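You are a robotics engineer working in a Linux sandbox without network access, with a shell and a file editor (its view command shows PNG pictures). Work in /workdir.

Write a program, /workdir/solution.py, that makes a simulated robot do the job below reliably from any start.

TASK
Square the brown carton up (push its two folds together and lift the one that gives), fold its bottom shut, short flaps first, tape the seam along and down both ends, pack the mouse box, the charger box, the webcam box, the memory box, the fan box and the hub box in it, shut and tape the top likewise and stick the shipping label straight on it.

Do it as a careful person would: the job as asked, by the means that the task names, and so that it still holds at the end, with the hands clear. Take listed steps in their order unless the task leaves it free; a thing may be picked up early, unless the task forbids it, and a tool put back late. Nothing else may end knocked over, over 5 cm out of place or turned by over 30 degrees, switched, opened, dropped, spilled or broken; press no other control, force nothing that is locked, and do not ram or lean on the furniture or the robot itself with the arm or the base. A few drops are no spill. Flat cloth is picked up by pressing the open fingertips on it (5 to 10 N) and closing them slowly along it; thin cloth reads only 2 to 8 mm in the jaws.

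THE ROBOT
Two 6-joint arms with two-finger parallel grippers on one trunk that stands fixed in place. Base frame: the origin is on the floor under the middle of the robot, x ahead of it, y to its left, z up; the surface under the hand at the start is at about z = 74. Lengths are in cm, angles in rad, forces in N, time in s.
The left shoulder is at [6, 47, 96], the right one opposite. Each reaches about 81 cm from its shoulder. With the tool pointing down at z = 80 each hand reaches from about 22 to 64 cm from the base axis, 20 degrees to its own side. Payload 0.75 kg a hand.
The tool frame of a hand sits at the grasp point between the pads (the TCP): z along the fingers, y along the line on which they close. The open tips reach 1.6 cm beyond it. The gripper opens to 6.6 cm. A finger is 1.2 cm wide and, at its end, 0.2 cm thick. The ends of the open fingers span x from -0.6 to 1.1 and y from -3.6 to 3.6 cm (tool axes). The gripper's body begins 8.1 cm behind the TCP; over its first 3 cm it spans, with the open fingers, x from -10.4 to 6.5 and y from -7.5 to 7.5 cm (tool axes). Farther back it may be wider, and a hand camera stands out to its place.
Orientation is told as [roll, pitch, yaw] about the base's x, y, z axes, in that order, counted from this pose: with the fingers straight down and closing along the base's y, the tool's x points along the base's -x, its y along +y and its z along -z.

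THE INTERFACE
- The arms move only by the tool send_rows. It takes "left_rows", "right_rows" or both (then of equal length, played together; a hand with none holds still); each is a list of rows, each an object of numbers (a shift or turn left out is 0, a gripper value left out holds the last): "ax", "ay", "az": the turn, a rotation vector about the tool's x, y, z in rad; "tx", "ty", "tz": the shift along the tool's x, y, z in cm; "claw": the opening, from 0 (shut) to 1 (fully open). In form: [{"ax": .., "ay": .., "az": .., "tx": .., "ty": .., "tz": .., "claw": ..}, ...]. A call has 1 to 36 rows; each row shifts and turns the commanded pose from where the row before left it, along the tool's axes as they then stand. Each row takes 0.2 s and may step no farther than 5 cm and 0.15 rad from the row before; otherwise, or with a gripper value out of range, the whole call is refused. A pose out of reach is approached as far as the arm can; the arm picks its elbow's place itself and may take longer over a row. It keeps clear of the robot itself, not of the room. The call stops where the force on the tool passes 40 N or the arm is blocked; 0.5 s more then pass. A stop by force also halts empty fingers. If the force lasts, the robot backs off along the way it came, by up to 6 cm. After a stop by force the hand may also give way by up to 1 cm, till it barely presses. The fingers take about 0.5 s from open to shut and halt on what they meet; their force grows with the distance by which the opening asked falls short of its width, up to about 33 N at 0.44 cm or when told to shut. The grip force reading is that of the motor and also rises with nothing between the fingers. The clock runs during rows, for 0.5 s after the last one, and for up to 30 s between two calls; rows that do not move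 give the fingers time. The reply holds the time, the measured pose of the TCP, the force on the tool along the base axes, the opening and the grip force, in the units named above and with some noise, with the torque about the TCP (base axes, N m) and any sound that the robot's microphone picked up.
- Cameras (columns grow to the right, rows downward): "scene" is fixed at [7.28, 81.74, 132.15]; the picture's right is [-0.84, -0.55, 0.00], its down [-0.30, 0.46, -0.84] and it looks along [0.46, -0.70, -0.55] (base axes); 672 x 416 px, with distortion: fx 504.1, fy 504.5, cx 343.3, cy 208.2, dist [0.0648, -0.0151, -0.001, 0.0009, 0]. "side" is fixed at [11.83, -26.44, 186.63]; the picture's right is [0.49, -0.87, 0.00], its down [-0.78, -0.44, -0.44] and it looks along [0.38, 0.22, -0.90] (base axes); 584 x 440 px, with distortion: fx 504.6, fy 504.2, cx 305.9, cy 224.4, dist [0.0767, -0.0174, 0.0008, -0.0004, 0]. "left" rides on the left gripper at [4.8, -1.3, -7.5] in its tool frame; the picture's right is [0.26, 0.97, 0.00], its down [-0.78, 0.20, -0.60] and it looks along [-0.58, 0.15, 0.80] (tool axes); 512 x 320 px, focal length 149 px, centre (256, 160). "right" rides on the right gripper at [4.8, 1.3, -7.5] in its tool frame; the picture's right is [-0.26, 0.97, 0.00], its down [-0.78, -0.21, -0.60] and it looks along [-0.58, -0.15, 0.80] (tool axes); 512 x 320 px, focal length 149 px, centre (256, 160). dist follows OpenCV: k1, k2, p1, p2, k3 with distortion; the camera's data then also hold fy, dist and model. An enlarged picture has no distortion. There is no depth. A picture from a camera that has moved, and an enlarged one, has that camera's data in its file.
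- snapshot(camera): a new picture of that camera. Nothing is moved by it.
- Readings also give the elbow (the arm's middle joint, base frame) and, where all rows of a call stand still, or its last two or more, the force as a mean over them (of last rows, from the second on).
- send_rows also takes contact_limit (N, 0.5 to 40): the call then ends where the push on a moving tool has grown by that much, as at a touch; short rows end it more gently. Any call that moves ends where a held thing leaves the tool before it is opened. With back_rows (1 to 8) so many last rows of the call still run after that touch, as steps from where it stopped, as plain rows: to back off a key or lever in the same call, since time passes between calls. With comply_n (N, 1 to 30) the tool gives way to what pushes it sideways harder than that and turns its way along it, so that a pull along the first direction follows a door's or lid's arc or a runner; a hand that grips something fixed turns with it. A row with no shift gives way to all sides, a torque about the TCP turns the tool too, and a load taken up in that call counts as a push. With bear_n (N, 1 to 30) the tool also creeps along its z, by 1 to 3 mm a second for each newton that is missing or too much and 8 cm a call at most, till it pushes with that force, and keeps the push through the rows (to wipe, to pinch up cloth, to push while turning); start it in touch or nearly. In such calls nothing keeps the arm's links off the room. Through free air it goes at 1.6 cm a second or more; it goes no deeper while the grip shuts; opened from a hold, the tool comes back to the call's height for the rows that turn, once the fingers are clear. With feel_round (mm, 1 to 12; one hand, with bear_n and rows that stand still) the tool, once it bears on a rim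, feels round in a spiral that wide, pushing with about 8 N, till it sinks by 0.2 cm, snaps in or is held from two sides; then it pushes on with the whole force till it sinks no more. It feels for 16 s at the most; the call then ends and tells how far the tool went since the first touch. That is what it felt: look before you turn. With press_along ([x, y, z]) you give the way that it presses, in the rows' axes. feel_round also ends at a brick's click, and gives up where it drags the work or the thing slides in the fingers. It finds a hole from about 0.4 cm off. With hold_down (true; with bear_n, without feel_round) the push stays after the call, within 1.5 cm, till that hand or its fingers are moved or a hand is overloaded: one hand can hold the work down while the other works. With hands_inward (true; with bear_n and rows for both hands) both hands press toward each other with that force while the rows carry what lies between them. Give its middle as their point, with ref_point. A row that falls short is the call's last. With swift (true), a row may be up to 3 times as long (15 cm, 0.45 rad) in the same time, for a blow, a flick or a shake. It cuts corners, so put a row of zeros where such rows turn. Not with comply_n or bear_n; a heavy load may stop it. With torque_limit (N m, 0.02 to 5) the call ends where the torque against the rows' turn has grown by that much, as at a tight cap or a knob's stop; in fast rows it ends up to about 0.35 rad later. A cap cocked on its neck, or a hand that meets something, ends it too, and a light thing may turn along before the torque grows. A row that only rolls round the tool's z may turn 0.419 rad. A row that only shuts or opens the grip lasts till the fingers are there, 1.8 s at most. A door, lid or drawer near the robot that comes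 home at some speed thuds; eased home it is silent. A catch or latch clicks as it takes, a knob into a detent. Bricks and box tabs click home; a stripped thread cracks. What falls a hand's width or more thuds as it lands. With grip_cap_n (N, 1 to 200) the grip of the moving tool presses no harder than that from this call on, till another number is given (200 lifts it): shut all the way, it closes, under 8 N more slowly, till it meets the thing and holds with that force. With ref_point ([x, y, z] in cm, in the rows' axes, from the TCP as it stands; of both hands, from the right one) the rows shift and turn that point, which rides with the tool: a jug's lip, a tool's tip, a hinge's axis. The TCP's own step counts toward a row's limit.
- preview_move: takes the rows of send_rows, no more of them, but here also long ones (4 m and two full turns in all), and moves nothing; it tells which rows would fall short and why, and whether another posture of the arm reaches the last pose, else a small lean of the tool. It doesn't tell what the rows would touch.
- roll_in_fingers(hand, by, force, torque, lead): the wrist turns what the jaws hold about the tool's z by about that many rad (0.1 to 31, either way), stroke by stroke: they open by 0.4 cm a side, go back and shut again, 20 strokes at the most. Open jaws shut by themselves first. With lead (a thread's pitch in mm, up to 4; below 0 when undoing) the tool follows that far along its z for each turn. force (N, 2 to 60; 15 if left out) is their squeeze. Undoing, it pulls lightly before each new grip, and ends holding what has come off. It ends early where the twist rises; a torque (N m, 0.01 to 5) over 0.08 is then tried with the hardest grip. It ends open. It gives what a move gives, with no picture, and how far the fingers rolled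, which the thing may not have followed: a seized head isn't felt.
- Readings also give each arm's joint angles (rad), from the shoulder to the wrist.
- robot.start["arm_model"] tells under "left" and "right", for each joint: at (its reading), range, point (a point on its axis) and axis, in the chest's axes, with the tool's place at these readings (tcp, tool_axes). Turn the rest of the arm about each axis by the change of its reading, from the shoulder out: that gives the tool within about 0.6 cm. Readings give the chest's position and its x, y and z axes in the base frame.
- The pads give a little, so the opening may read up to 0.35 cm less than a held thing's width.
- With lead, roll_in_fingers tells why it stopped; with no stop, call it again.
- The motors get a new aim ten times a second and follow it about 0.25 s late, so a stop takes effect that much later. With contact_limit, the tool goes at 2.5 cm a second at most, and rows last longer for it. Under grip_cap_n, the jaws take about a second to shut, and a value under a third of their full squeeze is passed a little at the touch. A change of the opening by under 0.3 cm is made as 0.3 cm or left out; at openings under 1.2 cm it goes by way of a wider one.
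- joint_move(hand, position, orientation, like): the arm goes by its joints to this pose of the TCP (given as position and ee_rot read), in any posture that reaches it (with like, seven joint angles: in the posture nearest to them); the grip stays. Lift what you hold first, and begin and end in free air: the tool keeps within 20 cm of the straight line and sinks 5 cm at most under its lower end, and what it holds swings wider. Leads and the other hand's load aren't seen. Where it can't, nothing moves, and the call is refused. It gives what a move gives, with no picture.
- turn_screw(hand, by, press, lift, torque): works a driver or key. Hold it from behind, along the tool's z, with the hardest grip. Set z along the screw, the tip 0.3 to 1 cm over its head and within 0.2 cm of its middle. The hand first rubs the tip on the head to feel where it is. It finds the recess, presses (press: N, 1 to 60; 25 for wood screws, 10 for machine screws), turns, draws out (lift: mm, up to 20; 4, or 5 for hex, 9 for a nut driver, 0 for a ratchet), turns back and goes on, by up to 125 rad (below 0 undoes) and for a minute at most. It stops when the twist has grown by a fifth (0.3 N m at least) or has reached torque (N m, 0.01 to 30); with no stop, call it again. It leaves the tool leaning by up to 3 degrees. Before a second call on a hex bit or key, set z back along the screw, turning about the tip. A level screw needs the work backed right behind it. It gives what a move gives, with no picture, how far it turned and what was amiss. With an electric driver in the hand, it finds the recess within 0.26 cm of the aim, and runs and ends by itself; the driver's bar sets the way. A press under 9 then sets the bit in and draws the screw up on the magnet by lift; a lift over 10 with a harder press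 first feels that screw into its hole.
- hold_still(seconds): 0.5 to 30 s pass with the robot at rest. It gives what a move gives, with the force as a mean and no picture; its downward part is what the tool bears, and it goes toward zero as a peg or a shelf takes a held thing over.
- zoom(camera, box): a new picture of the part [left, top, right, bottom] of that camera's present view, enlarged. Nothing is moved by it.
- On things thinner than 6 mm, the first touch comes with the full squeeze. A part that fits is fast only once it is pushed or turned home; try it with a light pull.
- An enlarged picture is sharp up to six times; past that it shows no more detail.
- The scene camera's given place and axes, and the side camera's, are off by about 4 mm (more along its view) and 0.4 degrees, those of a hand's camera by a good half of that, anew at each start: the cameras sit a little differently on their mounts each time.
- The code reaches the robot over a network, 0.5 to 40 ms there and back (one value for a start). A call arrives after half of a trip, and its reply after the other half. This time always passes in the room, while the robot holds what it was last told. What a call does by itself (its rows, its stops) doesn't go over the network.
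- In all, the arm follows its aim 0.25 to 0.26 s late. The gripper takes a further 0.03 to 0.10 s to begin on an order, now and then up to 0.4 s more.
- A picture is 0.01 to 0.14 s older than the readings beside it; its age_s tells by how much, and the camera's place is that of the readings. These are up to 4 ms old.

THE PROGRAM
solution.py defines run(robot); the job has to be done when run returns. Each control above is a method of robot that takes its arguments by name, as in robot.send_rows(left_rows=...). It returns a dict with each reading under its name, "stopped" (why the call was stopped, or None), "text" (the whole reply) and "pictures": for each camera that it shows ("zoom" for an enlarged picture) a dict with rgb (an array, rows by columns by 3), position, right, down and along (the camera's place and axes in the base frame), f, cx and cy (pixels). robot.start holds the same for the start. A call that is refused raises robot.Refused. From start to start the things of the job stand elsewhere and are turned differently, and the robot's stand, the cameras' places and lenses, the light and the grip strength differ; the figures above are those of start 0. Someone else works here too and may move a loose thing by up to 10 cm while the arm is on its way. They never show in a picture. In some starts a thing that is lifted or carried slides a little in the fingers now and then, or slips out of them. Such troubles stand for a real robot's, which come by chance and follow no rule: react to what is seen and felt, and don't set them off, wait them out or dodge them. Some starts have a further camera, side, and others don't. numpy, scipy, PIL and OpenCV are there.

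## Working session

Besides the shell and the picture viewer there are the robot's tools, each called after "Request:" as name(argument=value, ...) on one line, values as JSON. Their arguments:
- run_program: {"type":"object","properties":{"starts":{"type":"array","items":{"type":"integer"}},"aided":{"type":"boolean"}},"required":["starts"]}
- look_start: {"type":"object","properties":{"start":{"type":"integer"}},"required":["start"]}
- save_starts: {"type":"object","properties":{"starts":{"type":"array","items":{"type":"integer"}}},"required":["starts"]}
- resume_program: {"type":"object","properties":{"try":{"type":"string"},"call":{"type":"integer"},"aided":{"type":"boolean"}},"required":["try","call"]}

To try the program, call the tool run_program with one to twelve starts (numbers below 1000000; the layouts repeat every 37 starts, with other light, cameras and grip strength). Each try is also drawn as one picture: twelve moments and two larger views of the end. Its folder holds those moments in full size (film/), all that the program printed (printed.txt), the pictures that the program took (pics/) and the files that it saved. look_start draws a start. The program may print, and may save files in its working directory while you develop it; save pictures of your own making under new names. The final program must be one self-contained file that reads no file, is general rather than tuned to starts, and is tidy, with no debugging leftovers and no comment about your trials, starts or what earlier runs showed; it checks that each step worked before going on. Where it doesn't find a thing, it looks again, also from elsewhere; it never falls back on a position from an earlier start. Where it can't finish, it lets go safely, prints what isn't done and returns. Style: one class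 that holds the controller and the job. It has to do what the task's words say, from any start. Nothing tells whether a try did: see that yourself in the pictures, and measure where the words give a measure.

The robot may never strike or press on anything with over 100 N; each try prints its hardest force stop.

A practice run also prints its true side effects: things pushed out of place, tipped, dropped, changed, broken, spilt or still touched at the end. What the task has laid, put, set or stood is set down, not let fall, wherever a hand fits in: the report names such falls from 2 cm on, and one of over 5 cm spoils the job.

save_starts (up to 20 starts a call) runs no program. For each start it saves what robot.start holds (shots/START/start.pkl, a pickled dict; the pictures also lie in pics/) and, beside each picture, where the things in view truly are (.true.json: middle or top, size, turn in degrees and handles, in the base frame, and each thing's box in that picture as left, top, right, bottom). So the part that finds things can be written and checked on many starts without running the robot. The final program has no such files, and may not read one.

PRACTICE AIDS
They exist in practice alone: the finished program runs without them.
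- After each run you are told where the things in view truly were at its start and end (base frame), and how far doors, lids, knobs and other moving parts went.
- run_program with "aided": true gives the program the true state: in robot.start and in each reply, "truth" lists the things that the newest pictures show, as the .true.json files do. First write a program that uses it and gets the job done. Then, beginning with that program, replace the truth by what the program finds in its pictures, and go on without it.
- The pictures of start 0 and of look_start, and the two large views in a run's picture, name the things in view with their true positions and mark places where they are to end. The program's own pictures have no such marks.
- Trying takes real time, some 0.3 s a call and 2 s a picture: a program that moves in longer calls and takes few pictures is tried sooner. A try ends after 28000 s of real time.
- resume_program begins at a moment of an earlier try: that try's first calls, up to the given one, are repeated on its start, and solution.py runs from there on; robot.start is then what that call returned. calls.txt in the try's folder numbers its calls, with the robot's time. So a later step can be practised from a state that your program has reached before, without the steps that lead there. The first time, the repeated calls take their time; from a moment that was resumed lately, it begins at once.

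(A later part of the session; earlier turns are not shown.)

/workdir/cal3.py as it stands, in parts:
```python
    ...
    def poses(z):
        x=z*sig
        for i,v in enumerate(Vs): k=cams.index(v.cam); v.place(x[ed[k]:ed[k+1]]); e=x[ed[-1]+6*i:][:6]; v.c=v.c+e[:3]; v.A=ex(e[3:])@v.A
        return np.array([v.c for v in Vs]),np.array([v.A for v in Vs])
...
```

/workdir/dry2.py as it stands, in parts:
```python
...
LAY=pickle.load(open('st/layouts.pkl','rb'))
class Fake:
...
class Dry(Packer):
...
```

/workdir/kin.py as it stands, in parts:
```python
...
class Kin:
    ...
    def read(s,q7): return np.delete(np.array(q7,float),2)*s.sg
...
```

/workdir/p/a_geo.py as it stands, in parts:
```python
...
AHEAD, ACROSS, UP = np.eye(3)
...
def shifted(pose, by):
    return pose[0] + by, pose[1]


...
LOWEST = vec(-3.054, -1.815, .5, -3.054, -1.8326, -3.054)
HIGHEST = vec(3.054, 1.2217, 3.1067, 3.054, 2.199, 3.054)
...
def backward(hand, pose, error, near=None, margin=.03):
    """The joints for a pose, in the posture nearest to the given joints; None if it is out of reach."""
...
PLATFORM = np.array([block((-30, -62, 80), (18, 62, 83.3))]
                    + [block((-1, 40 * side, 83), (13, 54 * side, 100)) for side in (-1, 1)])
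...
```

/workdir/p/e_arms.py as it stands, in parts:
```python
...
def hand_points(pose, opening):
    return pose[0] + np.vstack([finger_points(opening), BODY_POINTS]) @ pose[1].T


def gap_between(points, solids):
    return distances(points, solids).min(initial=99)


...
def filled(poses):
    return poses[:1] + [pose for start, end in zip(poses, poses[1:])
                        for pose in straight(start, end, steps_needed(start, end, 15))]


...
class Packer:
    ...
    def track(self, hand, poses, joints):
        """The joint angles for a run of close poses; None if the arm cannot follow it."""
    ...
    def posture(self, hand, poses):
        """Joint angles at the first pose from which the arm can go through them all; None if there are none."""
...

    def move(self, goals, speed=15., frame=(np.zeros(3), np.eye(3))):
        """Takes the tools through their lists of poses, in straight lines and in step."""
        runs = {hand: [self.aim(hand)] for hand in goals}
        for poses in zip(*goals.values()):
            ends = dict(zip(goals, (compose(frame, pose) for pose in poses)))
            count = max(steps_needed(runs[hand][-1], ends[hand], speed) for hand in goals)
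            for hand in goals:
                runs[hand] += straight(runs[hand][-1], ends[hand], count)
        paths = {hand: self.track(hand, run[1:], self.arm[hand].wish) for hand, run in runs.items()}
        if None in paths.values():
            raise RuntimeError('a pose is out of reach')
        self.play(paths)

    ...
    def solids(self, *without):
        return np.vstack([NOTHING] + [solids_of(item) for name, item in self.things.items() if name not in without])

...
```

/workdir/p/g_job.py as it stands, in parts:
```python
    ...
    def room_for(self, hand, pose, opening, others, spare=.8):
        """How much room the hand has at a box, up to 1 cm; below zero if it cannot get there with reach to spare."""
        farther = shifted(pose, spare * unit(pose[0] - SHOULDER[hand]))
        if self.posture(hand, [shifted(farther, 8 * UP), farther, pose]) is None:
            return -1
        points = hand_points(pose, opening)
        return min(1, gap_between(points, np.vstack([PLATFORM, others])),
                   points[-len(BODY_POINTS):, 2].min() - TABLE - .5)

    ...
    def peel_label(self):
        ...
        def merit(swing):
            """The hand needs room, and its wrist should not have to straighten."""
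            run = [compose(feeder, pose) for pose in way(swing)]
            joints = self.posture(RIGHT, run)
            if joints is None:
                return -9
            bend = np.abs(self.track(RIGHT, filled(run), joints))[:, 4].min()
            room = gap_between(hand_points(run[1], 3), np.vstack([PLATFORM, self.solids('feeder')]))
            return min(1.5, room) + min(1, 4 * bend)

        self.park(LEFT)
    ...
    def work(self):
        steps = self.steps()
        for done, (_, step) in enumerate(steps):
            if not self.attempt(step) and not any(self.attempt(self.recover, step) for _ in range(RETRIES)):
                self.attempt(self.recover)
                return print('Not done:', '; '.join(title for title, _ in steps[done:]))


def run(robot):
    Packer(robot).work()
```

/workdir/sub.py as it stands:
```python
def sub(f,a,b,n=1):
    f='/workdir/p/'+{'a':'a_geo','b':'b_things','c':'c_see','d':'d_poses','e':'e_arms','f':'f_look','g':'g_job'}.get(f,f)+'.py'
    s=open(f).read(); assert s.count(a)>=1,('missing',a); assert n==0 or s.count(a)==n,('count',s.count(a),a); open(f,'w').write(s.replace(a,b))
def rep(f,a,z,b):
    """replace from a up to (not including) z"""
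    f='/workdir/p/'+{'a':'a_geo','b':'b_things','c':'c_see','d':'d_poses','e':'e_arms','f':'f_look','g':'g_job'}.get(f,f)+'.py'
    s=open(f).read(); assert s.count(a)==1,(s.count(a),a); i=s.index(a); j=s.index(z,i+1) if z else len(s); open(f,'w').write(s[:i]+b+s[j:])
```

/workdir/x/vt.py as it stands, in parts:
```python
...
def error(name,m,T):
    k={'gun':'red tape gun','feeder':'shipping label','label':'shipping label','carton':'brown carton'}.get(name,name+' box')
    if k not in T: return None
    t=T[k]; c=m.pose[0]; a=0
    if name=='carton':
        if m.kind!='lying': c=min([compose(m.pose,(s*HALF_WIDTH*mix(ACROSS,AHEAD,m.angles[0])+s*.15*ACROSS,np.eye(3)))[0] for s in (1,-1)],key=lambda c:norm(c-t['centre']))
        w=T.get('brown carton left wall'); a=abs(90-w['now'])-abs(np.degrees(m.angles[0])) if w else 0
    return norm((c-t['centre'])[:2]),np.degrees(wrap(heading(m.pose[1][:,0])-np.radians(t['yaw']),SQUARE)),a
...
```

```bash
cd /workdir; cat dry2.py
```

```text
"""ideal robot, known things: reach and clearance of the whole job. python3 dry2.py [layouts]"""
import glob,pickle,sys,time,traceback
exec(''.join(open(f).read() for f in sorted(glob.glob('/workdir/p/[a-z]_*.py'))))
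np.set_printoptions(precision=2,suppress=True,linewidth=170)
LAY=pickle.load(open('st/layouts.pkl','rb'))
class Fake:
    class Refused(Exception): pass
    def __init__(s,n): s.start=pickle.load(open(f'/workdir/shots/{n}/start.pkl','rb')); s.n=0; s.rows=0; s.w={h:6.6 for h in HANDS}
    def rep(s):
        s.n+=1; r=dict(s.start)
        for h in HANDS: r[h+'_joint angles']=np.insert(s.p.arm[h].wish*MIRROR[h],2,0); r[h+'_width']=s.w[h]
        return r
    def send_rows(s,**kw):
        for h in HANDS:
            rows=kw.get(h+'_rows')
            if rows and 'claw' in rows[0]:
                s.w[h]=rows[0]['claw']*6.6
                if s.w[h]==0:
                    f=sys._getframe(4); n=f.f_code.co_name
                    if n=='take_box': L=f.f_locals; s.w[h]=BOXES[L['name']][np.abs(L['grasp'][1][:2,1]).argmax()]-.1
                    if n=='pinch': s.w[h]=.23
                    if n=='grip_gun': s.w[h]=2.1
        s.rows+=len(rows or kw['left_rows']); return s.rep()
    def __getattr__(s,k): return lambda **kw: s.rep()
class Dry(Packer):
    def survey(s): s.park(*HANDS); s.things=s.lay; s.wood_end=62; s.lay_out_work()
    def find(s,name,*a): s.robot.n+=2; return s.things[name]
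    def gauge(s,*a): pass
    def check_packed(s,*a): pass
    def check_tape(s,*a):
        try: Packer.check_tape(s)
        except RuntimeError as e:
            if "tape" not in str(e): raise
    def feel_roller(s): pass
    def peer(s,*a):
        s.seen=0; Packer.peer(s,*a)
        if not s.seen: s.worst[('peer','r','%.0f'%a[2][0])]=(-1,0)
        return []
    def tape_end(s,side,tilt,torque):
        s.roll(6,(13.3*side,-3.3-.8*side,tilt)); free=s.aim(RIGHT); tw=lambda r:compose(shifted(free,r*UP-1.9*side*AHEAD),(0*UP,turn(UP*side*.5)))
        pose=s.things['gun'].pose; s.move({RIGHT:[tw(r) for r in ((0,-.5,3) if side>0 else (0,1.5,-2.3))]+[shifted(free,(4.5 if side>0 else 1.2)*UP)]})
    def attempt(s,*a):
        for f in a: f()
        return True
    def look(s,*a,**k): s.seen=1; return []
    def spot(s,name,item,*a,**k): return None if name=='feeder' else item
    def play(s,paths,opening=None):
        f=sys._getframe(1)
        while f.f_code.co_name in('move','move_gun','roll','settle','grip','release','travel','approach','park','hover','close_in','carry_tube','pass_straight_wrist','<listcomp>'): f=f.f_back
        where=f.f_code.co_name
        for i in range(0,max(map(len,paths.values())),2):
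            Q={h:paths[h][i] if h in paths else s.arm[h].wish for h in HANDS}
            for h in paths:
                a=s.arm[h]; pose,el,wr,_=forward(h,Q[h]); w=s.width(h); o=RIGHT if h==LEFT else LEFT
                P=hand_points(pose,w); body=P[len(P)-len(BODY_POINTS):]
                G={n:gap_between(P,solids_of(t)) for n,t in s.things.items() if n!=a.held and n!='carton' and not(where=='take_box' and n==f.f_locals['name']) and not(n=='gun' and 'gun' in where) and not(n=='feeder' and 'label' in where) and not (n in BOXES and n==f.f_locals.get('name')) and where!='nudge_to_wall'}
                G['table']=body[:,2].min()-74; G['plat']=min(gap_between(P,PLATFORM),gap_between(np.linspace(el,wr,7),PLATFORM[:1])-4); G['arm']=gap_between(P,arm_solids(o,Q[o],NO_ERROR,s.width(o)))
                if a.held=='gun':
                    gp=lattice(placed(shape('gun',())[0],compose(pose,a.grasp)),3); G['gun-feeder']=gap_between(gp,solids_of(s.things['feeder'])); G['gun-arm']=gap_between(gp,arm_solids(o,Q[o],NO_ERROR,0))
                    if where not in('tape_seam','tape_end'): G['gun-carton']=gap_between(np.vstack([gp,P]),solids_of(s.things['carton']))
                    G['torque']=132-1.53*norm((wr-SHOULDER[h])[:2])-.85*norm((pose[0]-SHOULDER[h])[:2])+1
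                if where in('pack','take_box','set_box_down','peel_label','take_gun','grip_gun'): G['carton']=gap_between(body,solids_of(s.things['carton']))
                G['q5']=abs(Q[h][4])*5 if sys._getframe(1).f_code.co_name=='move' else 9
                for k,g in G.items():
                    key=(where,h[0],k)
                    if g<min(.5,s.worst.get(key,(9,))[0]): s.worst[key]=g,f.f_lineno
        super().play(paths,opening)
for n in [int(a) for a in sys.argv[1:]] or range(37):
    r=Fake(n); p=r.p=Dry(r); p.lay=LAY[n]; p.worst={}; t=time.time()
    g=p.lay['gun']; k=0
    try: p.work(); end='ok'
    except Exception as e: end='FAIL %s @ %s'%(e,[f'{x.name}:{x.line[:50]}' for x in traceback.extract_tb(e.__traceback__)[2:4]] if not isinstance(e,RuntimeError) else [f'{x.name}:{x.lineno}' for x in traceback.extract_tb(e.__traceback__)[2:]])
    print(n,end,'y0 %.0f'%p.flat_place[0][1],'calls',r.n,'rows',r.rows,'%.0fs'%(time.time()-t),' '.join('%s/%s/%s:%.1f@%d'%(*k,*v) for k,v in p.worst.items()),flush=True)
```

```bash
cd /workdir; sed -i "s/if n=='pinch': s.w/if n=='grip_flap': s.w/" dry2.py; PYTHONPATH=. python3 - <<'E'
from sub import *
sub('g',"if self.posture(hand, [shifted(farther, 8 * UP), farther, pose]) is None:","if self.posture(hand, [shifted(pose, 8 * UP), shifted(farther, 8 * UP), farther, pose]) is None:")
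E
timeout 570 ./dryall 2>&1 | tail -50 | cut -c1-220
```

```text
15 ok y0 10  lower_box/l/fan:0.5@1477 set_box_down/l/fan:0.5@1464
19 ok y0 21  break_open/l/webcam:0.0@1638
27 ok y0 15  break_open/l/mouse:0.4@1641
28 FAIL a pose is out of reach @ ['attempt:43', 'make_room:1514', 'move_box:1506', 'set_box_down:1462', 'approach:1150'] y0 17  
29 ok y0 15  lay_label/l/arm:0.2@2096
36 ok y0 9  peel_label/r/gun:-0.2@2076
```

```bash
cd /workdir; cat > x/d28.py <<'E'
import re
src=open('dry2.py').read().split("for n in [int(a)")[0]
exec(src)
n=28
r=Fake(n); p=r.p=Dry(r); p.lay=LAY[n]; p.worst={}
real=Dry.approach
def ap(s,hand,poses,*a,**k):
    try: return real(s,hand,poses,*a,**k)
    except RuntimeError:
        print(hand,[q[0] for q in poses],poses[0][1], s.arm[hand].held)
        for q in poses: print(backward(hand,q,s.error[hand],margin=-9), backward(hand,q,s.error[hand]))
        print(s.room_for(hand,poses[1],5,s.solids(s.arm[hand].held)))
        print(LOWEST,HIGHEST)
        raise
Dry.approach=ap
try: p.work()
except Exception as e: print(e)
E
python3 x/d28.py; grep -n "def backward" -A42 p/a_geo.py
```

```text
left [array([30.06, 57.09, 85.71]), array([30.06, 57.09, 77.71])] [[-0.71 -0.5   0.5 ]
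 [-0.41  0.87  0.29]
 [-0.57 -0.   -0.82]] webcam
[ 0.3  -0.28  2.8   1.4   0.13 -1.59] [ 0.3  -0.28  2.8   1.4   0.13 -1.59]
[ 0.3   0.22  2.84  2.89  0.53 -3.11] None
1
[-3.05 -1.81  0.5  -3.05 -1.83 -3.05] [3.05 1.22 3.11 3.05 2.2  3.05]
a pose is out of reach
192:def backward(hand, pose, error, near=None, margin=.03):
193-    """The joints for a pose, in the posture nearest to the given joints; None if it is out of reach."""
194-    base = turn(error[9:12])
195-    wrist = base.T @ (pose[0] - WRIST_TO_TOOL * pose[1][:, 2] - SHOULDER[hand] - error[6:9])
196-    span = norm(wrist)
197-    if not 5 < span < UPPER_ARM + FOREARM - .15:
198-        return None
199-    lean = np.arctan2(norm(wrist[:2]), wrist[2])
200-    upper = lean - np.arccos((UPPER_ARM ** 2 + span ** 2 - FOREARM ** 2) / (2 * UPPER_ARM * span)) - ELBOW_OFFSET
201-    lower = lean + np.arccos((FOREARM ** 2 + span ** 2 - UPPER_ARM ** 2) / (2 * FOREARM * span))
202-    end = (base @ turn(UP * heading(wrist)) @ turn(ACROSS * (lower - np.pi / 2))).T @ pose[1] @ FLANGE.T
203-    roll, pitch = np.arctan2(end[1, 0], -end[2, 0]), np.arccos(np.clip(end[0, 0], -1, 1))
204-    spin = np.arctan2(end[0, 1], end[0, 2])
205-    postures = [vec(heading(wrist), upper, lower - upper, *rest) - error[:6]
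206-                for rest in ((roll, pitch, spin), (wrap(roll + np.pi), -pitch, wrap(spin + np.pi)))]
207-    joints = postures[0]
208-    if near is not None:
209-        for posture in postures:
210-            posture[3::2] = near[3::2] + wrap(posture[3::2] - near[3::2])
211-        joints = min(postures, key=lambda posture: np.abs(posture - near).sum())
212-    return joints if (joints > LOWEST + margin).all() and (joints < HIGHEST - margin).all() else None
213-
214-
215-def sag_and_friction(hand, joints, load):
216-    """How far the soft joints hang from their aim, and how far they trail it."""
217-    (tool, axes), elbow, wrist, spins = forward(hand, joints)
218-    pivots = np.array([SHOULDER[hand], SHOULDER[hand], elbow, wrist, wrist, wrist])
219-
220-    def levers(point):
221-        return (np.cross(UP, point - pivots) * spins).sum(1) / 30
222-
223-    gripper = levers(wrist + 8 * axes[:, 2])
224-    weight = gripper[1] + levers(wrist)[1] + .7 * levers(elbow)[1]
225-    sag = np.radians([0, .2 + .31 * weight, .35, 2.2 * gripper[3], .9 * gripper[4], 0])
226-    friction = np.radians([.22, .48 + .15 * weight, .48, .27, .3, .22])
227-    return sag + load * levers(tool) * vec(0, 1, 1, 3, 3, 0) * .0015, friction
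228-
229-
230-HAND_BODY = np.array([block((-3.5, -7.5, -11), (2.5, 7.5, -7.5)), block((-11, -2.2, -14.5), (-5.5, 2.2, -9.7)),
231-                      block((-6, -3, -23), (3, 3, -11)), block((4, -2.5, -8.7), (6.3, 2.5, -6.6))])
232-PLATFORM = np.array([block((-30, -62, 80), (18, 62, 83.3))]
233-                    + [block((-1, 40 * side, 83), (13, 54 * side, 100)) for side in (-1, 1)])
234-
```

```bash
cd /workdir; PYTHONPATH=. python3 - <<'E'
from sub import *
sub('g',"""        if self.posture(hand, [shifted(pose, 8 * UP), shifted(farther, 8 * UP), farther, pose]) is None:
""","""        if self.wrist_bend(hand, [shifted(pose, 8 * UP), shifted(farther, 8 * UP), farther, pose]) < .18:
""")
sub('g',"""            joints = self.posture(RIGHT, run)
            if joints is None:
                return -9
            bend = np.abs(self.track(RIGHT, filled(run), joints))[:, 4].min()
            room = gap_between(hand_points(run[1], 3), np.vstack([PLATFORM, self.solids('feeder')]))
            return min(1.5, room) + min(1, 4 * bend)
""","""            room = gap_between(hand_points(run[1], 3), np.vstack([PLATFORM, self.solids('feeder')]))
            return min(1.5, room) + min(1, 4 * self.wrist_bend(RIGHT, run))
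""")
sub('e',"""    def move(self, goals,""","""    def wrist_bend(self, hand, poses):
        \"\"\"The least bend of the wrist on the way through the poses; far below zero if the arm cannot go there.\"\"\"
        joints = self.posture(hand, poses)
        return -9 if joints is None else np.abs(self.track(hand, filled(poses), joints))[:, 4].min()

    def move(self, goals,""")
E
timeout 575 ./dryall 2>&1 | tail -50 | cut -c1-220
```

```text
15 ok y0 10  lower_box/l/fan:0.5@1482 set_box_down/l/fan:0.5@1469
19 ok y0 21  break_open/l/webcam:0.0@1643
27 ok y0 15  break_open/l/mouse:0.4@1646
28 ok y0 17  bend_past_square/l/plat:0.5@1666
29 ok y0 15  lay_label/l/arm:0.2@2097
36 ok y0 9  peel_label/r/gun:-0.2@2077
```

```bash
cd /workdir; ./build v=0; cat sm
```

```text
#!/bin/bash
# summary of all starts of the newest (or given) run
R=${1:-$(ls -t /workdir/runs | head -1 | cut -d_ -f1)}
for d in $(ls -d /workdir/runs/${R}_* | sort -t_ -k2.6n); do echo "== $(basename $d): $(grep STEP $d/log.txt | tail -1 | cut -c1-60) | $(tail -1 $d/log.txt | cut -c1-60)"; grep -E "ERROR|STOPPED|REFUSED|MISS|NOTHING|Traceback|Error:|out of reach" $d/log.txt | grep -v ABORT | cut -c1-${W:-230} | head -${N:-6}; done
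```

Request:
run_program(starts=[214,215,231,250,252,287,278,288,295,274], aided=true)

```text
start 214: the program ran to its end; ended at 1229 s after 844 calls; force stops 0; side effects: none; picture: runs/110_start214/film.png
truly, at the start (base frame, cm): brown carton middle [29.1, 9.5, 74.2], turned -84.0 degrees; mouse box middle [37.3, 31.6, 75.9], turned 145.0 degrees; brown carton inside top [24.7, 9.0, 82.3], turned -84.0 degrees; charger box middle [59.5, 39.1, 75.7], turned 117.0 degrees; webcam box middle [54.4, 5.7, 76.3], turned -129.0 degrees; memory box middle [40.9, 48.8, 75.0], turned 78.0 degrees; fan box middle [63.4, 26.6, 75.2], turned 158.0 degrees; hub box middle [49.1, 21.9, 75.2], turned -41.0 degrees; shipping label middle [37.5, -44.7, 81.5], turned -105.0 degrees; brown carton back top flap middle [39.9, -5.4, 75.1], turned to 0.0 degrees (shut 90.0, open 0.0); brown carton back wall middle [30.9, -6.4, 75.1], turned to 178.0 degrees (shut 90.0, open 0.0); brown carton back bottom flap middle [21.8, -7.4, 75.1], turned to 0.0 degrees (shut 90.0, open 0.0); brown carton front top flap middle [38.2, 10.5, 74.2], turned to 0.0 degrees (shut 90.0, open 0.0); brown carton left top flap middle [37.5, 13.4, 74.8], turned to 0.0 degrees (shut 90.0, open 0.0); brown carton left wall middle [28.8, 12.5, 74.8], turned to 2.0 degrees (shut 90.0, open 0.0); brown carton front bottom flap middle [20.0, 8.5, 74.2], turned to 0.0 degrees (shut 90.0, open 0.0)
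truly, at the end (base frame, cm): brown carton middle [37.4, -13.1, 79.2], turned 180.0 degrees; mouse box middle [37.4, -8.0, 76.2], turned -179.0 degrees; brown carton inside top [37.5, -4.9, 74.8], turned 180.0 degrees; charger box middle [37.7, -7.6, 79.8], turned -180.0 degrees; webcam box middle [37.7, 0.2, 77.0], turned 89.0 degrees; memory box middle [30.9, -6.6, 75.7], turned 180.0 degrees; fan box middle [44.4, -8.6, 75.9], turned -179.0 degrees; hub box middle [43.1, -1.8, 75.9], turned -3.0 degrees; shipping label middle [38.0, -8.8, 84.5], turned -90.0 degrees; label feeder middle [40.0, -45.4, 77.7], turned -105.0 degrees
truly, parts that move: brown carton back top flap turns from 90 (shut) to 0 (open) degrees: 0 at the start, -151.1 to 90.3 on the way, 90.1 at the end; brown carton back wall turns from 90 (shut) to 0 (open) degrees: 178 at the start, 45 to 178 on the way, 90.2 at the end; brown carton back bottom flap turns from 90 (shut) to 0 (open) degrees: 0 at the start, -2.4 to 90.3 on the way, 90 at the end; brown carton front top flap turns from 90 (shut) to 0 (open) degrees: 0 at the start, -154.9 to 90.3 on the way, 90.2 at the end; brown carton left top flap turns from 90 (shut) to 0 (open) degrees: 0 at the start, 0 to 146.1 on the way, 89.9 at the end; brown carton left wall turns from 90 (shut) to 0 (open) degrees: 2 at the start, 2 to 99.7 on the way, 89.8 at the end; brown carton front bottom flap turns from 90 (shut) to 0 (open) degrees: 0 at the start, -1.2 to 90.3 on the way, 90 at the end; brown carton left bottom flap turns from 90 (shut) to 0 (open) degrees: 0 at the start, 0 to 142.8 on the way, 89.7 at the end

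start 215: the program ran to its end; ended at 1232 s after 850 calls; force stops 0; side effects: none; picture: runs/110_start215/film.png
truly, at the start (base frame, cm): brown carton middle [45.2, 17.3, 74.2], turned -92.0 degrees; mouse box middle [32.7, 36.4, 75.9], turned 46.0 degrees; brown carton inside top [40.7, 17.5, 82.3], turned -92.0 degrees; charger box middle [32.3, 59.6, 75.7], turned -149.0 degrees; webcam box middle [46.5, 38.4, 76.3], turned -137.0 degrees; memory box middle [54.6, 60.9, 75.0], turned 110.0 degrees; fan box middle [56.0, 36.6, 75.2], turned 7.0 degrees; hub box middle [49.0, 51.1, 75.2], turned -24.0 degrees; shipping label middle [43.2, -32.7, 81.5], turned -106.0 degrees; brown carton back bottom flap middle [35.4, 1.7, 75.1], turned to 0.0 degrees (shut 90.0, open 0.0); brown carton left bottom flap middle [36.6, 20.7, 74.8], turned to 0.0 degrees (shut 90.0, open 0.0); brown carton back wall middle [44.5, 1.3, 75.1], turned to 178.0 degrees (shut 90.0, open 0.0); brown carton front bottom flap middle [36.1, 17.7, 74.2], turned to 0.0 degrees (shut 90.0, open 0.0); brown carton left wall middle [45.3, 20.3, 74.8], turned to 2.0 degrees (shut 90.0, open 0.0); red tape gun middle [43.1, -16.9, 76.9], turned -2.0 degrees; brown carton back top flap middle [53.7, 1.0, 75.1], turned to 0.0 degrees (shut 90.0, open 0.0)
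truly, at the end (base frame, cm): brown carton middle [36.7, -11.5, 79.2], turned 177.0 degrees; mouse box middle [37.0, -6.5, 76.2], turned -2.0 degrees; brown carton inside top [37.1, -3.3, 74.8], turned 177.0 degrees; charger box middle [37.2, -6.1, 79.8], turned -3.0 degrees; webcam box middle [37.7, 1.9, 77.0], turned 86.0 degrees; memory box middle [30.8, -4.6, 75.7], turned -3.0 degrees; fan box middle [43.9, -7.4, 75.9], turned 87.0 degrees; hub box middle [43.2, -0.6, 75.9], turned -6.0 degrees; shipping label middle [37.2, -7.7, 84.5], turned -94.0 degrees; label feeder middle [45.7, -33.5, 77.7], turned -106.0 degrees
truly, parts that move: brown carton back bottom flap turns from 90 (shut) to 0 (open) degrees: 0 at the start, -2.6 to 90.3 on the way, 90 at the end; brown carton left bottom flap turns from 90 (shut) to 0 (open) degrees: 0 at the start, 0 to 142.2 on the way, 89.7 at the end; brown carton back wall turns from 90 (shut) to 0 (open) degrees: 178 at the start, 45 to 178 on the way, 89.9 at the end; brown carton front bottom flap turns from 90 (shut) to 0 (open) degrees: 0 at the start, -0.5 to 90.3 on the way, 90 at the end; brown carton left wall turns from 90 (shut) to 0 (open) degrees: 2 at the start, 2 to 95.9 on the way, 90.1 at the end; brown carton back top flap turns from 90 (shut) to 0 (open) degrees: 0 at the start, -151 to 90.3 on the way, 90.2 at the end; brown carton left top flap turns from 90 (shut) to 0 (open) degrees: 0 at the start, 0 to 146.1 on the way, 89.9 at the end; brown carton front top flap turns from 90 (shut) to 0 (open) degrees: 0 at the start, -155.5 to 90.3 on the way, 90.2 at the end

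start 231: the program ran to its end; ended at 1295 s after 893 calls; force stops 1, the hardest at 40 N; side effects: none; picture: runs/110_start231/film.png
truly, at the start (base frame, cm): brown carton middle [41.0, 15.2, 74.2], turned -82.0 degrees; mouse box middle [39.3, 37.2, 75.9], turned 123.0 degrees; brown carton inside top [36.5, 14.7, 82.3], turned -82.0 degrees; charger box middle [37.7, 55.3, 75.7], turned -169.0 degrees; webcam box middle [62.6, 10.3, 76.3], turned -96.0 degrees; memory box middle [67.7, 36.6, 75.0], turned -47.0 degrees; fan box middle [51.8, 38.1, 75.2], turned -90.0 degrees; hub box middle [54.6, 57.9, 75.2], turned 49.0 degrees; shipping label middle [47.3, -32.7, 81.5], turned -85.0 degrees; brown carton back bottom flap middle [34.0, -1.8, 75.1], turned to 0.0 degrees (shut 90.0, open 0.0); brown carton back wall middle [43.1, -0.6, 75.1], turned to 178.0 degrees (shut 90.0, open 0.0); brown carton front bottom flap middle [31.9, 14.0, 74.2], turned to 0.0 degrees (shut 90.0, open 0.0); brown carton left bottom flap middle [31.9, 17.1, 74.8], turned to 0.0 degrees (shut 90.0, open 0.0); brown carton left wall middle [40.6, 18.2, 74.8], turned to 2.0 degrees (shut 90.0, open 0.0); brown carton back top flap middle [52.1, 0.6, 75.1], turned to 0.0 degrees (shut 90.0, open 0.0); brown carton front top flap middle [50.0, 16.4, 74.2], turned to 0.0 degrees (shut 90.0, open 0.0)
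truly, at the end (base frame, cm): brown carton middle [37.1, -11.3, 79.2], turned 178.0 degrees; mouse box middle [37.3, -6.2, 76.2], turned 177.0 degrees; brown carton inside top [37.4, -3.1, 74.8], turned 178.0 degrees; charger box middle [37.5, -6.3, 79.8], turned -3.0 degrees; webcam box middle [38.0, 2.3, 76.8], turned 87.0 degrees; memory box middle [31.2, -4.3, 75.7], turned -3.0 degrees; fan box middle [44.3, -7.6, 75.9], turned -4.0 degrees; hub box middle [43.4, -0.2, 75.9], turned 174.0 degrees; shipping label middle [37.8, -7.0, 84.5], turned -91.0 degrees; label feeder middle [49.9, -32.6, 77.7], turned -84.0 degrees
truly, parts that move: brown carton back bottom flap turns from 90 (shut) to 0 (open) degrees: 0 at the start, -3.3 to 90.3 on the way, 90 at the end; brown carton back wall turns from 90 (shut) to 0 (open) degrees: 178 at the start, 45 to 178 on the way, 89.4 at the end; brown carton front bottom flap turns from 90 (shut) to 0 (open) degrees: 0 at the start, -0.9 to 90.3 on the way, 90 at the end; brown carton left bottom flap turns from 90 (shut) to 0 (open) degrees: 0 at the start, 0 to 141.9 on the way, 89.7 at the end; brown carton left wall turns from 90 (shut) to 0 (open) degrees: 2 at the start, 2 to 99.6 on the way, 90.6 at the end; brown carton back top flap turns from 90 (shut) to 0 (open) degrees: 0 at the start, -153.7 to 90.3 on the way, 90.2 at the end; brown carton front top flap turns from 90 (shut) to 0 (open) degrees: 0 at the start, -148.8 to 90.3 on the way, 90.2 at the end; brown carton left top flap turns from 90 (shut) to 0 (open) degrees: 0 at the start, 0 to 146 on the way, 90 at the end
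Trouble: the arm stopped short (stopped in row 2 (right hand): the force on the tool passed its limit at 40 N (the readings are from after the stop); the commanded pose is now the measured one)

start 250: the program ran to its end; ended at 1329 s after 936 calls; force stops 0; side effects: none; picture: runs/110_start250/film.png
truly, at the start (base frame, cm): mouse box middle [39.9, 28.2, 75.9], turned -119.0 degrees; brown carton inside top [42.9, 9.4, 82.3], turned -98.0 degrees; charger box middle [29.3, 25.0, 75.7], turned 173.0 degrees; webcam box middle [64.3, 20.5, 76.3], turned 125.0 degrees; memory box middle [31.8, 48.2, 75.0], turned -36.0 degrees; fan box middle [64.6, 10.6, 75.2], turned 151.0 degrees; hub box middle [54.6, 27.8, 75.2], turned -88.0 degrees; shipping label middle [63.7, -44.0, 81.5], turned -117.0 degrees; brown carton back bottom flap middle [36.1, -5.8, 75.1], turned to 0.0 degrees (shut 90.0, open 0.0); brown carton right bottom flap middle [36.1, -8.8, 74.5], turned to -0.0 degrees (shut 90.0, open 0.0); brown carton back wall middle [45.2, -7.1, 75.1], turned to 178.0 degrees (shut 90.0, open 0.0); brown carton right wall middle [44.8, -10.1, 74.5], turned to 2.0 degrees (shut 90.0, open 0.0); brown carton front bottom flap middle [38.3, 10.0, 74.2], turned to 0.0 degrees (shut 90.0, open 0.0); brown carton left bottom flap middle [39.1, 13.0, 74.8], turned to 0.0 degrees (shut 90.0, open 0.0); brown carton back top flap middle [54.2, -8.3, 75.1], turned to 0.0 degrees (shut 90.0, open 0.0); brown carton left wall middle [47.8, 11.8, 74.8], turned to 2.0 degrees (shut 90.0, open 0.0)
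truly, at the end (base frame, cm): brown carton middle [37.9, -13.2, 79.2], turned 180.0 degrees; mouse box middle [37.8, -8.1, 76.2], turned 1.0 degrees; brown carton inside top [37.9, -5.0, 74.8], turned 180.0 degrees; charger box middle [37.6, -7.6, 79.8], turned -179.0 degrees; webcam box middle [38.3, 0.4, 76.8], turned -91.0 degrees; memory box middle [31.6, -6.6, 75.7], turned 1.0 degrees; fan box middle [44.6, -8.9, 75.9], turned -89.0 degrees; hub box middle [43.8, -1.7, 75.9], turned 178.0 degrees; shipping label middle [38.2, -9.0, 84.5], turned -93.0 degrees; red tape gun middle [42.0, -27.0, 76.9], turned 2.0 degrees
truly, parts that move: brown carton back bottom flap turns from 90 (shut) to 0 (open) degrees: 0 at the start, -3.5 to 90.3 on the way, 90 at the end; brown carton right bottom flap turns from 90 (shut) to 0 (open) degrees: -0 at the start, -0 to 141.2 on the way, 89.7 at the end; brown carton back wall turns from 90 (shut) to 0 (open) degrees: 178 at the start, 45 to 178 on the way, 89.8 at the end; brown carton right wall turns from 90 (shut) to 0 (open) degrees: 2 at the start, 2 to 135 on the way, 90.2 at the end; brown carton front bottom flap turns from 90 (shut) to 0 (open) degrees: 0 at the start, -0.1 to 90.3 on the way, 90 at the end; brown carton left bottom flap turns from 90 (shut) to 0 (open) degrees: 0 at the start, 0 to 142.5 on the way, 89.7 at the end; brown carton back top flap turns from 90 (shut) to 0 (open) degrees: 0 at the start, -150.9 to 90.3 on the way, 90.2 at the end; brown carton left wall turns from 90 (shut) to 0 (open) degrees: 2 at the start, 2 to 95.8 on the way, 90.3 at the end
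Trouble: there is no room for the fingers at the hub box

start 252: the program ran to its end; ended at 1259 s after 888 calls; force stops 0; side effects: none; picture: runs/110_start252/film.png
truly, at the start (base frame, cm): brown carton middle [45.2, 17.3, 74.2], turned -92.0 degrees; mouse box middle [32.7, 36.4, 75.9], turned 46.0 degrees; brown carton inside top [40.7, 17.5, 82.3], turned -92.0 degrees; charger box middle [32.3, 59.6, 75.7], turned -149.0 degrees; webcam box middle [46.5, 38.4, 76.3], turned -137.0 degrees; memory box middle [54.6, 60.9, 75.0], turned 110.0 degrees; fan box middle [56.0, 36.6, 75.2], turned 7.0 degrees; hub box middle [49.0, 51.1, 75.2], turned -24.0 degrees; shipping label middle [43.2, -32.7, 81.5], turned -106.0 degrees; brown carton back bottom flap middle [35.4, 1.7, 75.1], turned to 0.0 degrees (shut 90.0, open 0.0); brown carton right bottom flap middle [35.7, -1.3, 74.5], turned to -0.0 degrees (shut 90.0, open 0.0); brown carton back wall middle [44.5, 1.3, 75.1], turned to 178.0 degrees (shut 90.0, open 0.0); brown carton front bottom flap middle [36.1, 17.7, 74.2], turned to 0.0 degrees (shut 90.0, open 0.0); brown carton left bottom flap middle [36.6, 20.7, 74.8], turned to 0.0 degrees (shut 90.0, open 0.0); red tape gun middle [43.1, -16.9, 76.9], turned -2.0 degrees; brown carton left wall middle [45.3, 20.3, 74.8], turned to 2.0 degrees (shut 90.0, open 0.0)
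truly, at the end (base frame, cm): brown carton middle [37.4, -12.1, 79.2], turned 179.0 degrees; mouse box middle [37.6, -7.1, 76.2], turned 179.0 degrees; brown carton inside top [37.5, -3.9, 74.8], turned 179.0 degrees; charger box middle [37.9, -6.0, 79.8], turned -1.0 degrees; webcam box middle [37.9, 1.5, 76.8], turned -91.0 degrees; memory box middle [31.1, -5.5, 75.7], turned 0.0 degrees; fan box middle [44.4, -7.7, 75.9], turned 88.0 degrees; hub box middle [43.4, -0.4, 75.9], turned 0.0 degrees; shipping label middle [37.8, -8.2, 84.5], turned -93.0 degrees; label feeder middle [45.5, -33.8, 77.7], turned -104.0 degrees
truly, parts that move: brown carton back bottom flap turns from 90 (shut) to 0 (open) degrees: 0 at the start, -2.4 to 90.3 on the way, 90 at the end; brown carton right bottom flap turns from 90 (shut) to 0 (open) degrees: -0 at the start, -0 to 141.9 on the way, 89.7 at the end; brown carton back wall turns from 90 (shut) to 0 (open) degrees: 178 at the start, 45 to 178 on the way, 90 at the end; brown carton front bottom flap turns from 90 (shut) to 0 (open) degrees: 0 at the start, -0.1 to 90.3 on the way, 90 at the end; brown carton left bottom flap turns from 90 (shut) to 0 (open) degrees: 0 at the start, 0 to 141.8 on the way, 89.7 at the end; brown carton left wall turns from 90 (shut) to 0 (open) degrees: 2 at the start, 2 to 92.9 on the way, 90 at the end; brown carton left top flap turns from 90 (shut) to 0 (open) degrees: 0 at the start, 0 to 144.7 on the way, 89.9 at the end; brown carton front top flap turns from 90 (shut) to 0 (open) degrees: 0 at the start, -151.2 to 90.3 on the way, 90.2 at the end
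Trouble: the arm stopped short (stopped in row 3 (left hand): the held thing left the tool; the commanded pose is now the measured one)

start 287: the program ran to its end; ended at 1259 s after 883 calls; force stops 0; side effects: none; picture: runs/110_start287/film.png
truly, at the start (base frame, cm): brown carton middle [47.4, 8.8, 74.2], turned -98.0 degrees; mouse box middle [40.0, 28.1, 75.9], turned -119.0 degrees; brown carton inside top [42.9, 9.4, 82.3], turned -98.0 degrees; charger box middle [29.3, 25.0, 75.7], turned 173.0 degrees; webcam box middle [64.3, 20.5, 76.3], turned 125.0 degrees; memory box middle [31.8, 48.2, 75.0], turned -36.0 degrees; fan box middle [64.6, 10.6, 75.2], turned 151.0 degrees; hub box middle [54.6, 27.8, 75.2], turned -88.0 degrees; shipping label middle [63.7, -44.0, 81.5], turned -117.0 degrees; brown carton back bottom flap middle [36.1, -5.8, 75.1], turned to 0.0 degrees (shut 90.0, open 0.0); brown carton left bottom flap middle [39.1, 12.9, 74.8], turned to 0.0 degrees (shut 90.0, open 0.0); brown carton front bottom flap middle [38.3, 10.0, 74.2], turned to 0.0 degrees (shut 90.0, open 0.0); brown carton left wall middle [47.8, 11.8, 74.8], turned to 2.0 degrees (shut 90.0, open 0.0); brown carton back wall middle [45.2, -7.1, 75.1], turned to 178.0 degrees (shut 90.0, open 0.0); brown carton left top flap middle [56.4, 10.6, 74.8], turned to 0.0 degrees (shut 90.0, open 0.0); brown carton front top flap middle [56.4, 7.5, 74.2], turned to 0.0 degrees (shut 90.0, open 0.0)
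truly, at the end (base frame, cm): brown carton middle [37.5, -13.4, 79.2], turned 179.0 degrees; mouse box middle [37.6, -8.3, 76.4], turned -1.0 degrees; brown carton inside top [37.6, -5.2, 74.8], turned 179.0 degrees; charger box middle [37.8, -8.2, 80.0], turned -1.0 degrees; webcam box middle [38.3, 0.1, 76.8], turned -93.0 degrees; memory box middle [31.3, -6.8, 75.7], turned -1.0 degrees; fan box middle [44.4, -9.3, 75.9], turned -92.0 degrees; hub box middle [44.0, -2.2, 75.9], turned -180.0 degrees; shipping label middle [38.1, -9.5, 84.5], turned -91.0 degrees; red tape gun middle [42.0, -27.4, 76.9], turned 1.0 degrees
truly, parts that move: brown carton back bottom flap turns from 90 (shut) to 0 (open) degrees: 0 at the start, -2.5 to 90.3 on the way, 90 at the end; brown carton left bottom flap turns from 90 (shut) to 0 (open) degrees: 0 at the start, 0 to 142.4 on the way, 89.7 at the end; brown carton front bottom flap turns from 90 (shut) to 0 (open) degrees: 0 at the start, -0.4 to 90.3 on the way, 90 at the end; brown carton left wall turns from 90 (shut) to 0 (open) degrees: 2 at the start, 2 to 98.8 on the way, 91.1 at the end; brown carton back wall turns from 90 (shut) to 0 (open) degrees: 178 at the start, 45 to 178 on the way, 88.9 at the end; brown carton left top flap turns from 90 (shut) to 0 (open) degrees: 0 at the start, 0 to 146.1 on the way, 89.9 at the end; brown carton front top flap turns from 90 (shut) to 0 (open) degrees: 0 at the start, -150.9 to 90.3 on the way, 90.2 at the end; brown carton back top flap turns from 90 (shut) to 0 (open) degrees: 0 at the start, -150.7 to 90.3 on the way, 90.1 at the end

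start 278: the program ran to its end; ended at 1231 s after 804 calls; force stops 0; side effects: none; picture: runs/110_start278/film.png
truly, at the start (base frame, cm): brown carton middle [29.0, 15.2, 74.2], turned -82.0 degrees; mouse box middle [58.6, 12.4, 75.9], turned 23.0 degrees; brown carton inside top [24.6, 14.6, 82.3], turned -82.0 degrees; charger box middle [38.5, 45.0, 75.7], turned 37.0 degrees; webcam box middle [52.2, -2.4, 76.3], turned -170.0 degrees; memory box middle [55.6, 53.1, 75.0], turned -70.0 degrees; fan box middle [41.4, 32.0, 75.2], turned 136.0 degrees; hub box middle [58.2, 42.4, 75.2], turned -130.0 degrees; shipping label middle [43.7, -37.6, 81.5], turned -109.0 degrees; brown carton back wall middle [31.1, -0.7, 75.1], turned to 178.0 degrees (shut 90.0, open 0.0); brown carton back bottom flap middle [22.1, -1.9, 75.1], turned to 0.0 degrees (shut 90.0, open 0.0); brown carton back top flap middle [40.2, 0.5, 75.1], turned to 0.0 degrees (shut 90.0, open 0.0); brown carton front bottom flap middle [19.9, 14.0, 74.2], turned to 0.0 degrees (shut 90.0, open 0.0); brown carton left wall middle [28.6, 18.2, 74.8], turned to 2.0 degrees (shut 90.0, open 0.0); brown carton left bottom flap middle [19.9, 17.0, 74.8], turned to 0.0 degrees (shut 90.0, open 0.0); brown carton front top flap middle [38.0, 16.4, 74.2], turned to 0.0 degrees (shut 90.0, open 0.0)
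truly, at the end (base frame, cm): brown carton middle [37.5, -12.8, 79.2], turned 179.0 degrees; mouse box middle [37.7, -7.6, 76.2], turned 178.0 degrees; charger box middle [37.7, -7.2, 79.8], turned 178.0 degrees; webcam box middle [38.2, 0.8, 77.0], turned 87.0 degrees; memory box middle [31.5, -6.1, 75.7], turned 0.0 degrees; fan box middle [44.3, -8.7, 75.9], turned -93.0 degrees; hub box middle [43.7, -1.4, 75.9], turned 2.0 degrees; shipping label middle [37.9, -8.6, 84.5], turned -91.0 degrees; label feeder middle [46.2, -38.4, 77.7], turned -109.0 degrees
truly, parts that move: brown carton back wall turns from 90 (shut) to 0 (open) degrees: 178 at the start, 45 to 178 on the way, 89.7 at the end; brown carton back bottom flap turns from 90 (shut) to 0 (open) degrees: 0 at the start, -2.5 to 90.3 on the way, 90 at the end; brown carton back top flap turns from 90 (shut) to 0 (open) degrees: 0 at the start, -152.5 to 90.3 on the way, 90.2 at the end; brown carton front bottom flap turns from 90 (shut) to 0 (open) degrees: 0 at the start, -0.9 to 90.3 on the way, 90 at the end; brown carton left wall turns from 90 (shut) to 0 (open) degrees: 2 at the start, 2 to 97.3 on the way, 90.3 at the end; brown carton left bottom flap turns from 90 (shut) to 0 (open) degrees: 0 at the start, 0 to 141.7 on the way, 89.7 at the end; brown carton front top flap turns from 90 (shut) to 0 (open) degrees: 0 at the start, -149.6 to 90.3 on the way, 90.2 at the end; brown carton left top flap turns from 90 (shut) to 0 (open) degrees: 0 at the start, 0 to 144.8 on the way, 89.9 at the end

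start 288: the program ran to its end; ended at 799 s after 496 calls; force stops 0; side effects: none; picture: runs/110_start288/film.png
truly, at the start (base frame, cm): mouse box middle [37.3, 31.6, 75.9], turned 145.0 degrees; brown carton inside top [24.7, 9.0, 82.3], turned -84.0 degrees; charger box middle [59.5, 39.1, 75.7], turned 117.0 degrees; webcam box middle [54.4, 5.7, 76.3], turned -129.0 degrees; memory box middle [40.9, 48.8, 75.0], turned 78.0 degrees; fan box middle [63.4, 26.6, 75.2], turned 158.0 degrees; hub box middle [49.1, 21.9, 75.2], turned -41.0 degrees; shipping label middle [37.5, -44.7, 81.5], turned -105.0 degrees; brown carton back top flap middle [39.9, -5.4, 75.1], turned to 0.0 degrees (shut 90.0, open 0.0); brown carton back wall middle [30.9, -6.4, 75.1], turned to 178.0 degrees (shut 90.0, open 0.0); brown carton right top flap middle [39.9, -8.4, 74.5], turned to -0.0 degrees (shut 90.0, open 0.0); brown carton back bottom flap middle [21.8, -7.4, 75.1], turned to 0.0 degrees (shut 90.0, open 0.0); brown carton right bottom flap middle [22.5, -10.4, 74.5], turned to -0.0 degrees (shut 90.0, open 0.0); brown carton front top flap middle [38.2, 10.5, 74.2], turned to 0.0 degrees (shut 90.0, open 0.0); brown carton left top flap middle [37.5, 13.4, 74.8], turned to 0.0 degrees (shut 90.0, open 0.0); brown carton left wall middle [28.8, 12.5, 74.8], turned to 2.0 degrees (shut 90.0, open 0.0)
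truly, at the end (base frame, cm): brown carton middle [37.5, -2.2, 79.2], turned -180.0 degrees; mouse box middle [38.3, 59.9, 75.9], turned -150.0 degrees; brown carton inside top [37.4, 5.9, 74.8], turned -180.0 degrees; charger box middle [59.5, 39.1, 75.7], turned 117.0 degrees; webcam box middle [59.3, 61.6, 76.3], turned -121.0 degrees; memory box middle [40.9, 48.8, 75.0], turned 78.0 degrees; fan box middle [56.2, 54.2, 75.2], turned -121.0 degrees; hub box middle [51.3, 57.4, 75.2], turned -30.0 degrees; shipping label middle [37.5, -44.7, 81.5], turned -105.0 degrees; label feeder middle [40.0, -45.4, 77.7], turned -105.0 degrees; brown carton back top flap middle [37.4, 18.2, 84.5], turned to -87.8 degrees (shut 90.0, open 0.0)
truly, parts that move: brown carton back top flap turns from 90 (shut) to 0 (open) degrees: 0 at the start, -149.4 to 1.4 on the way, -87.8 at the end; brown carton back wall turns from 90 (shut) to 0 (open) degrees: 178 at the start, 45 to 178 on the way, 89.9 at the end; brown carton right top flap turns from 90 (shut) to 0 (open) degrees: -0 at the start, -0 to 0.1 on the way, 0 at the end; brown carton back bottom flap turns from 90 (shut) to 0 (open) degrees: 0 at the start, -2.8 to 90.3 on the way, 90.1 at the end; brown carton right bottom flap turns from 90 (shut) to 0 (open) degrees: -0 at the start, -0 to 142.7 on the way, 89.8 at the end; brown carton front top flap turns from 90 (shut) to 0 (open) degrees: 0 at the start, -153.8 to 4 on the way, -90.4 at the end; brown carton left top flap turns from 90 (shut) to 0 (open) degrees: 0 at the start, 0 to 0.4 on the way, 0.4 at the end; brown carton left wall turns from 90 (shut) to 0 (open) degrees: 2 at the start, 2 to 100.2 on the way, 90.1 at the end
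Trouble: there is no room for the fingers at the hub box
Trouble: neither hand can take the hub box
Trouble: neither hand can take the hub box
Trouble: neither hand can take the hub box
Trouble: neither hand can take the hub box
Trouble: neither hand can take the hub box
Not done: pack the hub box; pack the fan box; pack the memory box; pack the webcam box; pack the mouse box; pack the charger box; fold the short top flaps; push the carton to the tape gun; shut and tape the top; peel the label off; lay it on the carton; press it down; take the hands away

start 295: the program ran to its end; ended at 1194 s after 808 calls; force stops 0; side effects: none; picture: runs/110_start295/film.png
truly, at the start (base frame, cm): brown carton middle [48.6, 2.2, 74.2], turned -83.0 degrees; mouse box middle [36.1, 22.0, 75.9], turned 35.0 degrees; brown carton inside top [44.2, 1.6, 82.3], turned -83.0 degrees; charger box middle [46.6, 42.5, 75.7], turned -170.0 degrees; webcam box middle [56.9, 41.5, 76.3], turned -153.0 degrees; memory box middle [34.6, 38.0, 75.0], turned -79.0 degrees; fan box middle [66.8, 27.6, 75.2], turned 159.0 degrees; hub box middle [50.4, 22.1, 75.2], turned 138.0 degrees; shipping label middle [67.2, -38.8, 81.5], turned -88.0 degrees; brown carton front bottom flap middle [39.5, 1.1, 74.2], turned to 0.0 degrees (shut 90.0, open 0.0); brown carton left bottom flap middle [39.5, 4.1, 74.8], turned to 0.0 degrees (shut 90.0, open 0.0); brown carton back bottom flap middle [41.5, -14.8, 75.1], turned to 0.0 degrees (shut 90.0, open 0.0); brown carton right bottom flap middle [42.3, -17.7, 74.5], turned to -0.0 degrees (shut 90.0, open 0.0); brown carton left wall middle [48.2, 5.2, 74.8], turned to 2.0 degrees (shut 90.0, open 0.0); brown carton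 back wall middle [50.6, -13.7, 75.1], turned to 178.0 degrees (shut 90.0, open 0.0); brown carton right wall middle [51.0, -16.7, 74.5], turned to 2.0 degrees (shut 90.0, open 0.0)
truly, at the end (base frame, cm): brown carton middle [36.9, -13.3, 79.2], turned 178.0 degrees; mouse box middle [37.0, -8.2, 76.2], turned 178.0 degrees; charger box middle [37.1, -7.5, 79.8], turned -3.0 degrees; webcam box middle [37.9, 0.1, 76.8], turned 86.0 degrees; memory box middle [30.7, -6.5, 75.7], turned -2.0 degrees; fan box middle [43.8, -9.3, 75.9], turned 177.0 degrees; hub box middle [43.5, -2.0, 75.9], turned 180.0 degrees; shipping label middle [37.4, -9.0, 84.5], turned -91.0 degrees; red tape gun middle [44.3, -37.4, 76.9], turned -17.0 degrees
truly, parts that move: brown carton front bottom flap turns from 90 (shut) to 0 (open) degrees: 0 at the start, -0.8 to 90.3 on the way, 90 at the end; brown carton left bottom flap turns from 90 (shut) to 0 (open) degrees: 0 at the start, 0 to 143 on the way, 89.7 at the end; brown carton back bottom flap turns from 90 (shut) to 0 (open) degrees: 0 at the start, -2.6 to 90.3 on the way, 90 at the end; brown carton right bottom flap turns from 90 (shut) to 0 (open) degrees: -0 at the start, -0 to 142.2 on the way, 89.7 at the end; brown carton left wall turns from 90 (shut) to 0 (open) degrees: 2 at the start, 2 to 98.1 on the way, 90.3 at the end; brown carton back wall turns from 90 (shut) to 0 (open) degrees: 178 at the start, 45 to 178 on the way, 89.7 at the end; brown carton right wall turns from 90 (shut) to 0 (open) degrees: 2 at the start, 2 to 135 on the way, 90.3 at the end; brown carton left top flap turns from 90 (shut) to 0 (open) degrees: 0 at the start, 0 to 146.1 on the way, 89.9 at the end

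start 274: the program ran to its end; ended at 1274 s after 880 calls; force stops 0; side effects: none; picture: runs/110_start274/film.png
truly, at the start (base frame, cm): brown carton middle [45.8, 3.8, 74.2], turned -119.0 degrees; mouse box middle [32.5, 26.8, 75.9], turned 0.0 degrees; brown carton inside top [41.9, 5.9, 82.3], turned -119.0 degrees; charger box middle [49.2, 41.5, 75.7], turned 121.0 degrees; webcam box middle [62.8, 17.0, 76.3], turned -119.0 degrees; memory box middle [62.8, 28.3, 75.0], turned -22.0 degrees; fan box middle [52.7, 23.8, 75.2], turned 63.0 degrees; hub box middle [72.4, 21.7, 75.2], turned -163.0 degrees; shipping label middle [55.5, -49.7, 81.5], turned -103.0 degrees; brown carton back bottom flap middle [30.1, -5.8, 75.1], turned to 0.0 degrees (shut 90.0, open 0.0); brown carton left bottom flap middle [39.6, 10.6, 74.8], turned to 0.0 degrees (shut 90.0, open 0.0); brown carton right bottom flap middle [29.0, -8.7, 74.5], turned to -0.0 degrees (shut 90.0, open 0.0); brown carton front bottom flap middle [37.8, 8.2, 74.2], turned to 0.0 degrees (shut 90.0, open 0.0); brown carton back wall middle [38.1, -10.2, 75.1], turned to 178.0 degrees (shut 90.0, open 0.0); brown carton left wall middle [47.2, 6.4, 74.8], turned to 2.0 degrees (shut 90.0, open 0.0); brown carton back top flap middle [46.1, -14.6, 75.1], turned to 0.0 degrees (shut 90.0, open 0.0)
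truly, at the end (base frame, cm): brown carton middle [37.6, -13.4, 79.2], turned -180.0 degrees; mouse box middle [37.4, -8.3, 76.2], turned 180.0 degrees; brown carton inside top [37.6, -5.2, 74.8], turned -180.0 degrees; charger box middle [37.4, -7.7, 79.8], turned 179.0 degrees; webcam box middle [38.0, 0.2, 76.8], turned 89.0 degrees; memory box middle [31.1, -6.5, 75.7], turned 0.0 degrees; fan box middle [44.7, -8.9, 75.9], turned 91.0 degrees; hub box middle [43.5, -2.2, 75.9], turned -3.0 degrees; shipping label middle [37.6, -9.5, 84.5], turned -90.0 degrees; label feeder middle [58.0, -50.2, 77.7], turned -103.0 degrees; red tape gun middle [46.6, -28.4, 76.9], turned 3.0 degrees
truly, parts that move: brown carton back bottom flap turns from 90 (shut) to 0 (open) degrees: 0 at the start, -2.8 to 90.3 on the way, 90 at the end; brown carton left bottom flap turns from 90 (shut) to 0 (open) degrees: 0 at the start, 0 to 142.4 on the way, 89.7 at the end; brown carton right bottom flap turns from 90 (shut) to 0 (open) degrees: -0 at the start, -0 to 140.9 on the way, 89.7 at the end; brown carton front bottom flap turns from 90 (shut) to 0 (open) degrees: 0 at the start, -1 to 90.3 on the way, 90 at the end; brown carton back wall turns from 90 (shut) to 0 (open) degrees: 178 at the start, 45 to 178 on the way, 89.5 at the end; brown carton left wall turns from 90 (shut) to 0 (open) degrees: 2 at the start, 2 to 93.2 on the way, 90.5 at the end; brown carton back top flap turns from 90 (shut) to 0 (open) degrees: 0 at the start, -152.1 to 90.3 on the way, 90.2 at the end; brown carton left top flap turns from 90 (shut) to 0 (open) degrees: 0 at the start, 0 to 143.5 on the way, 89.9 at the end
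```

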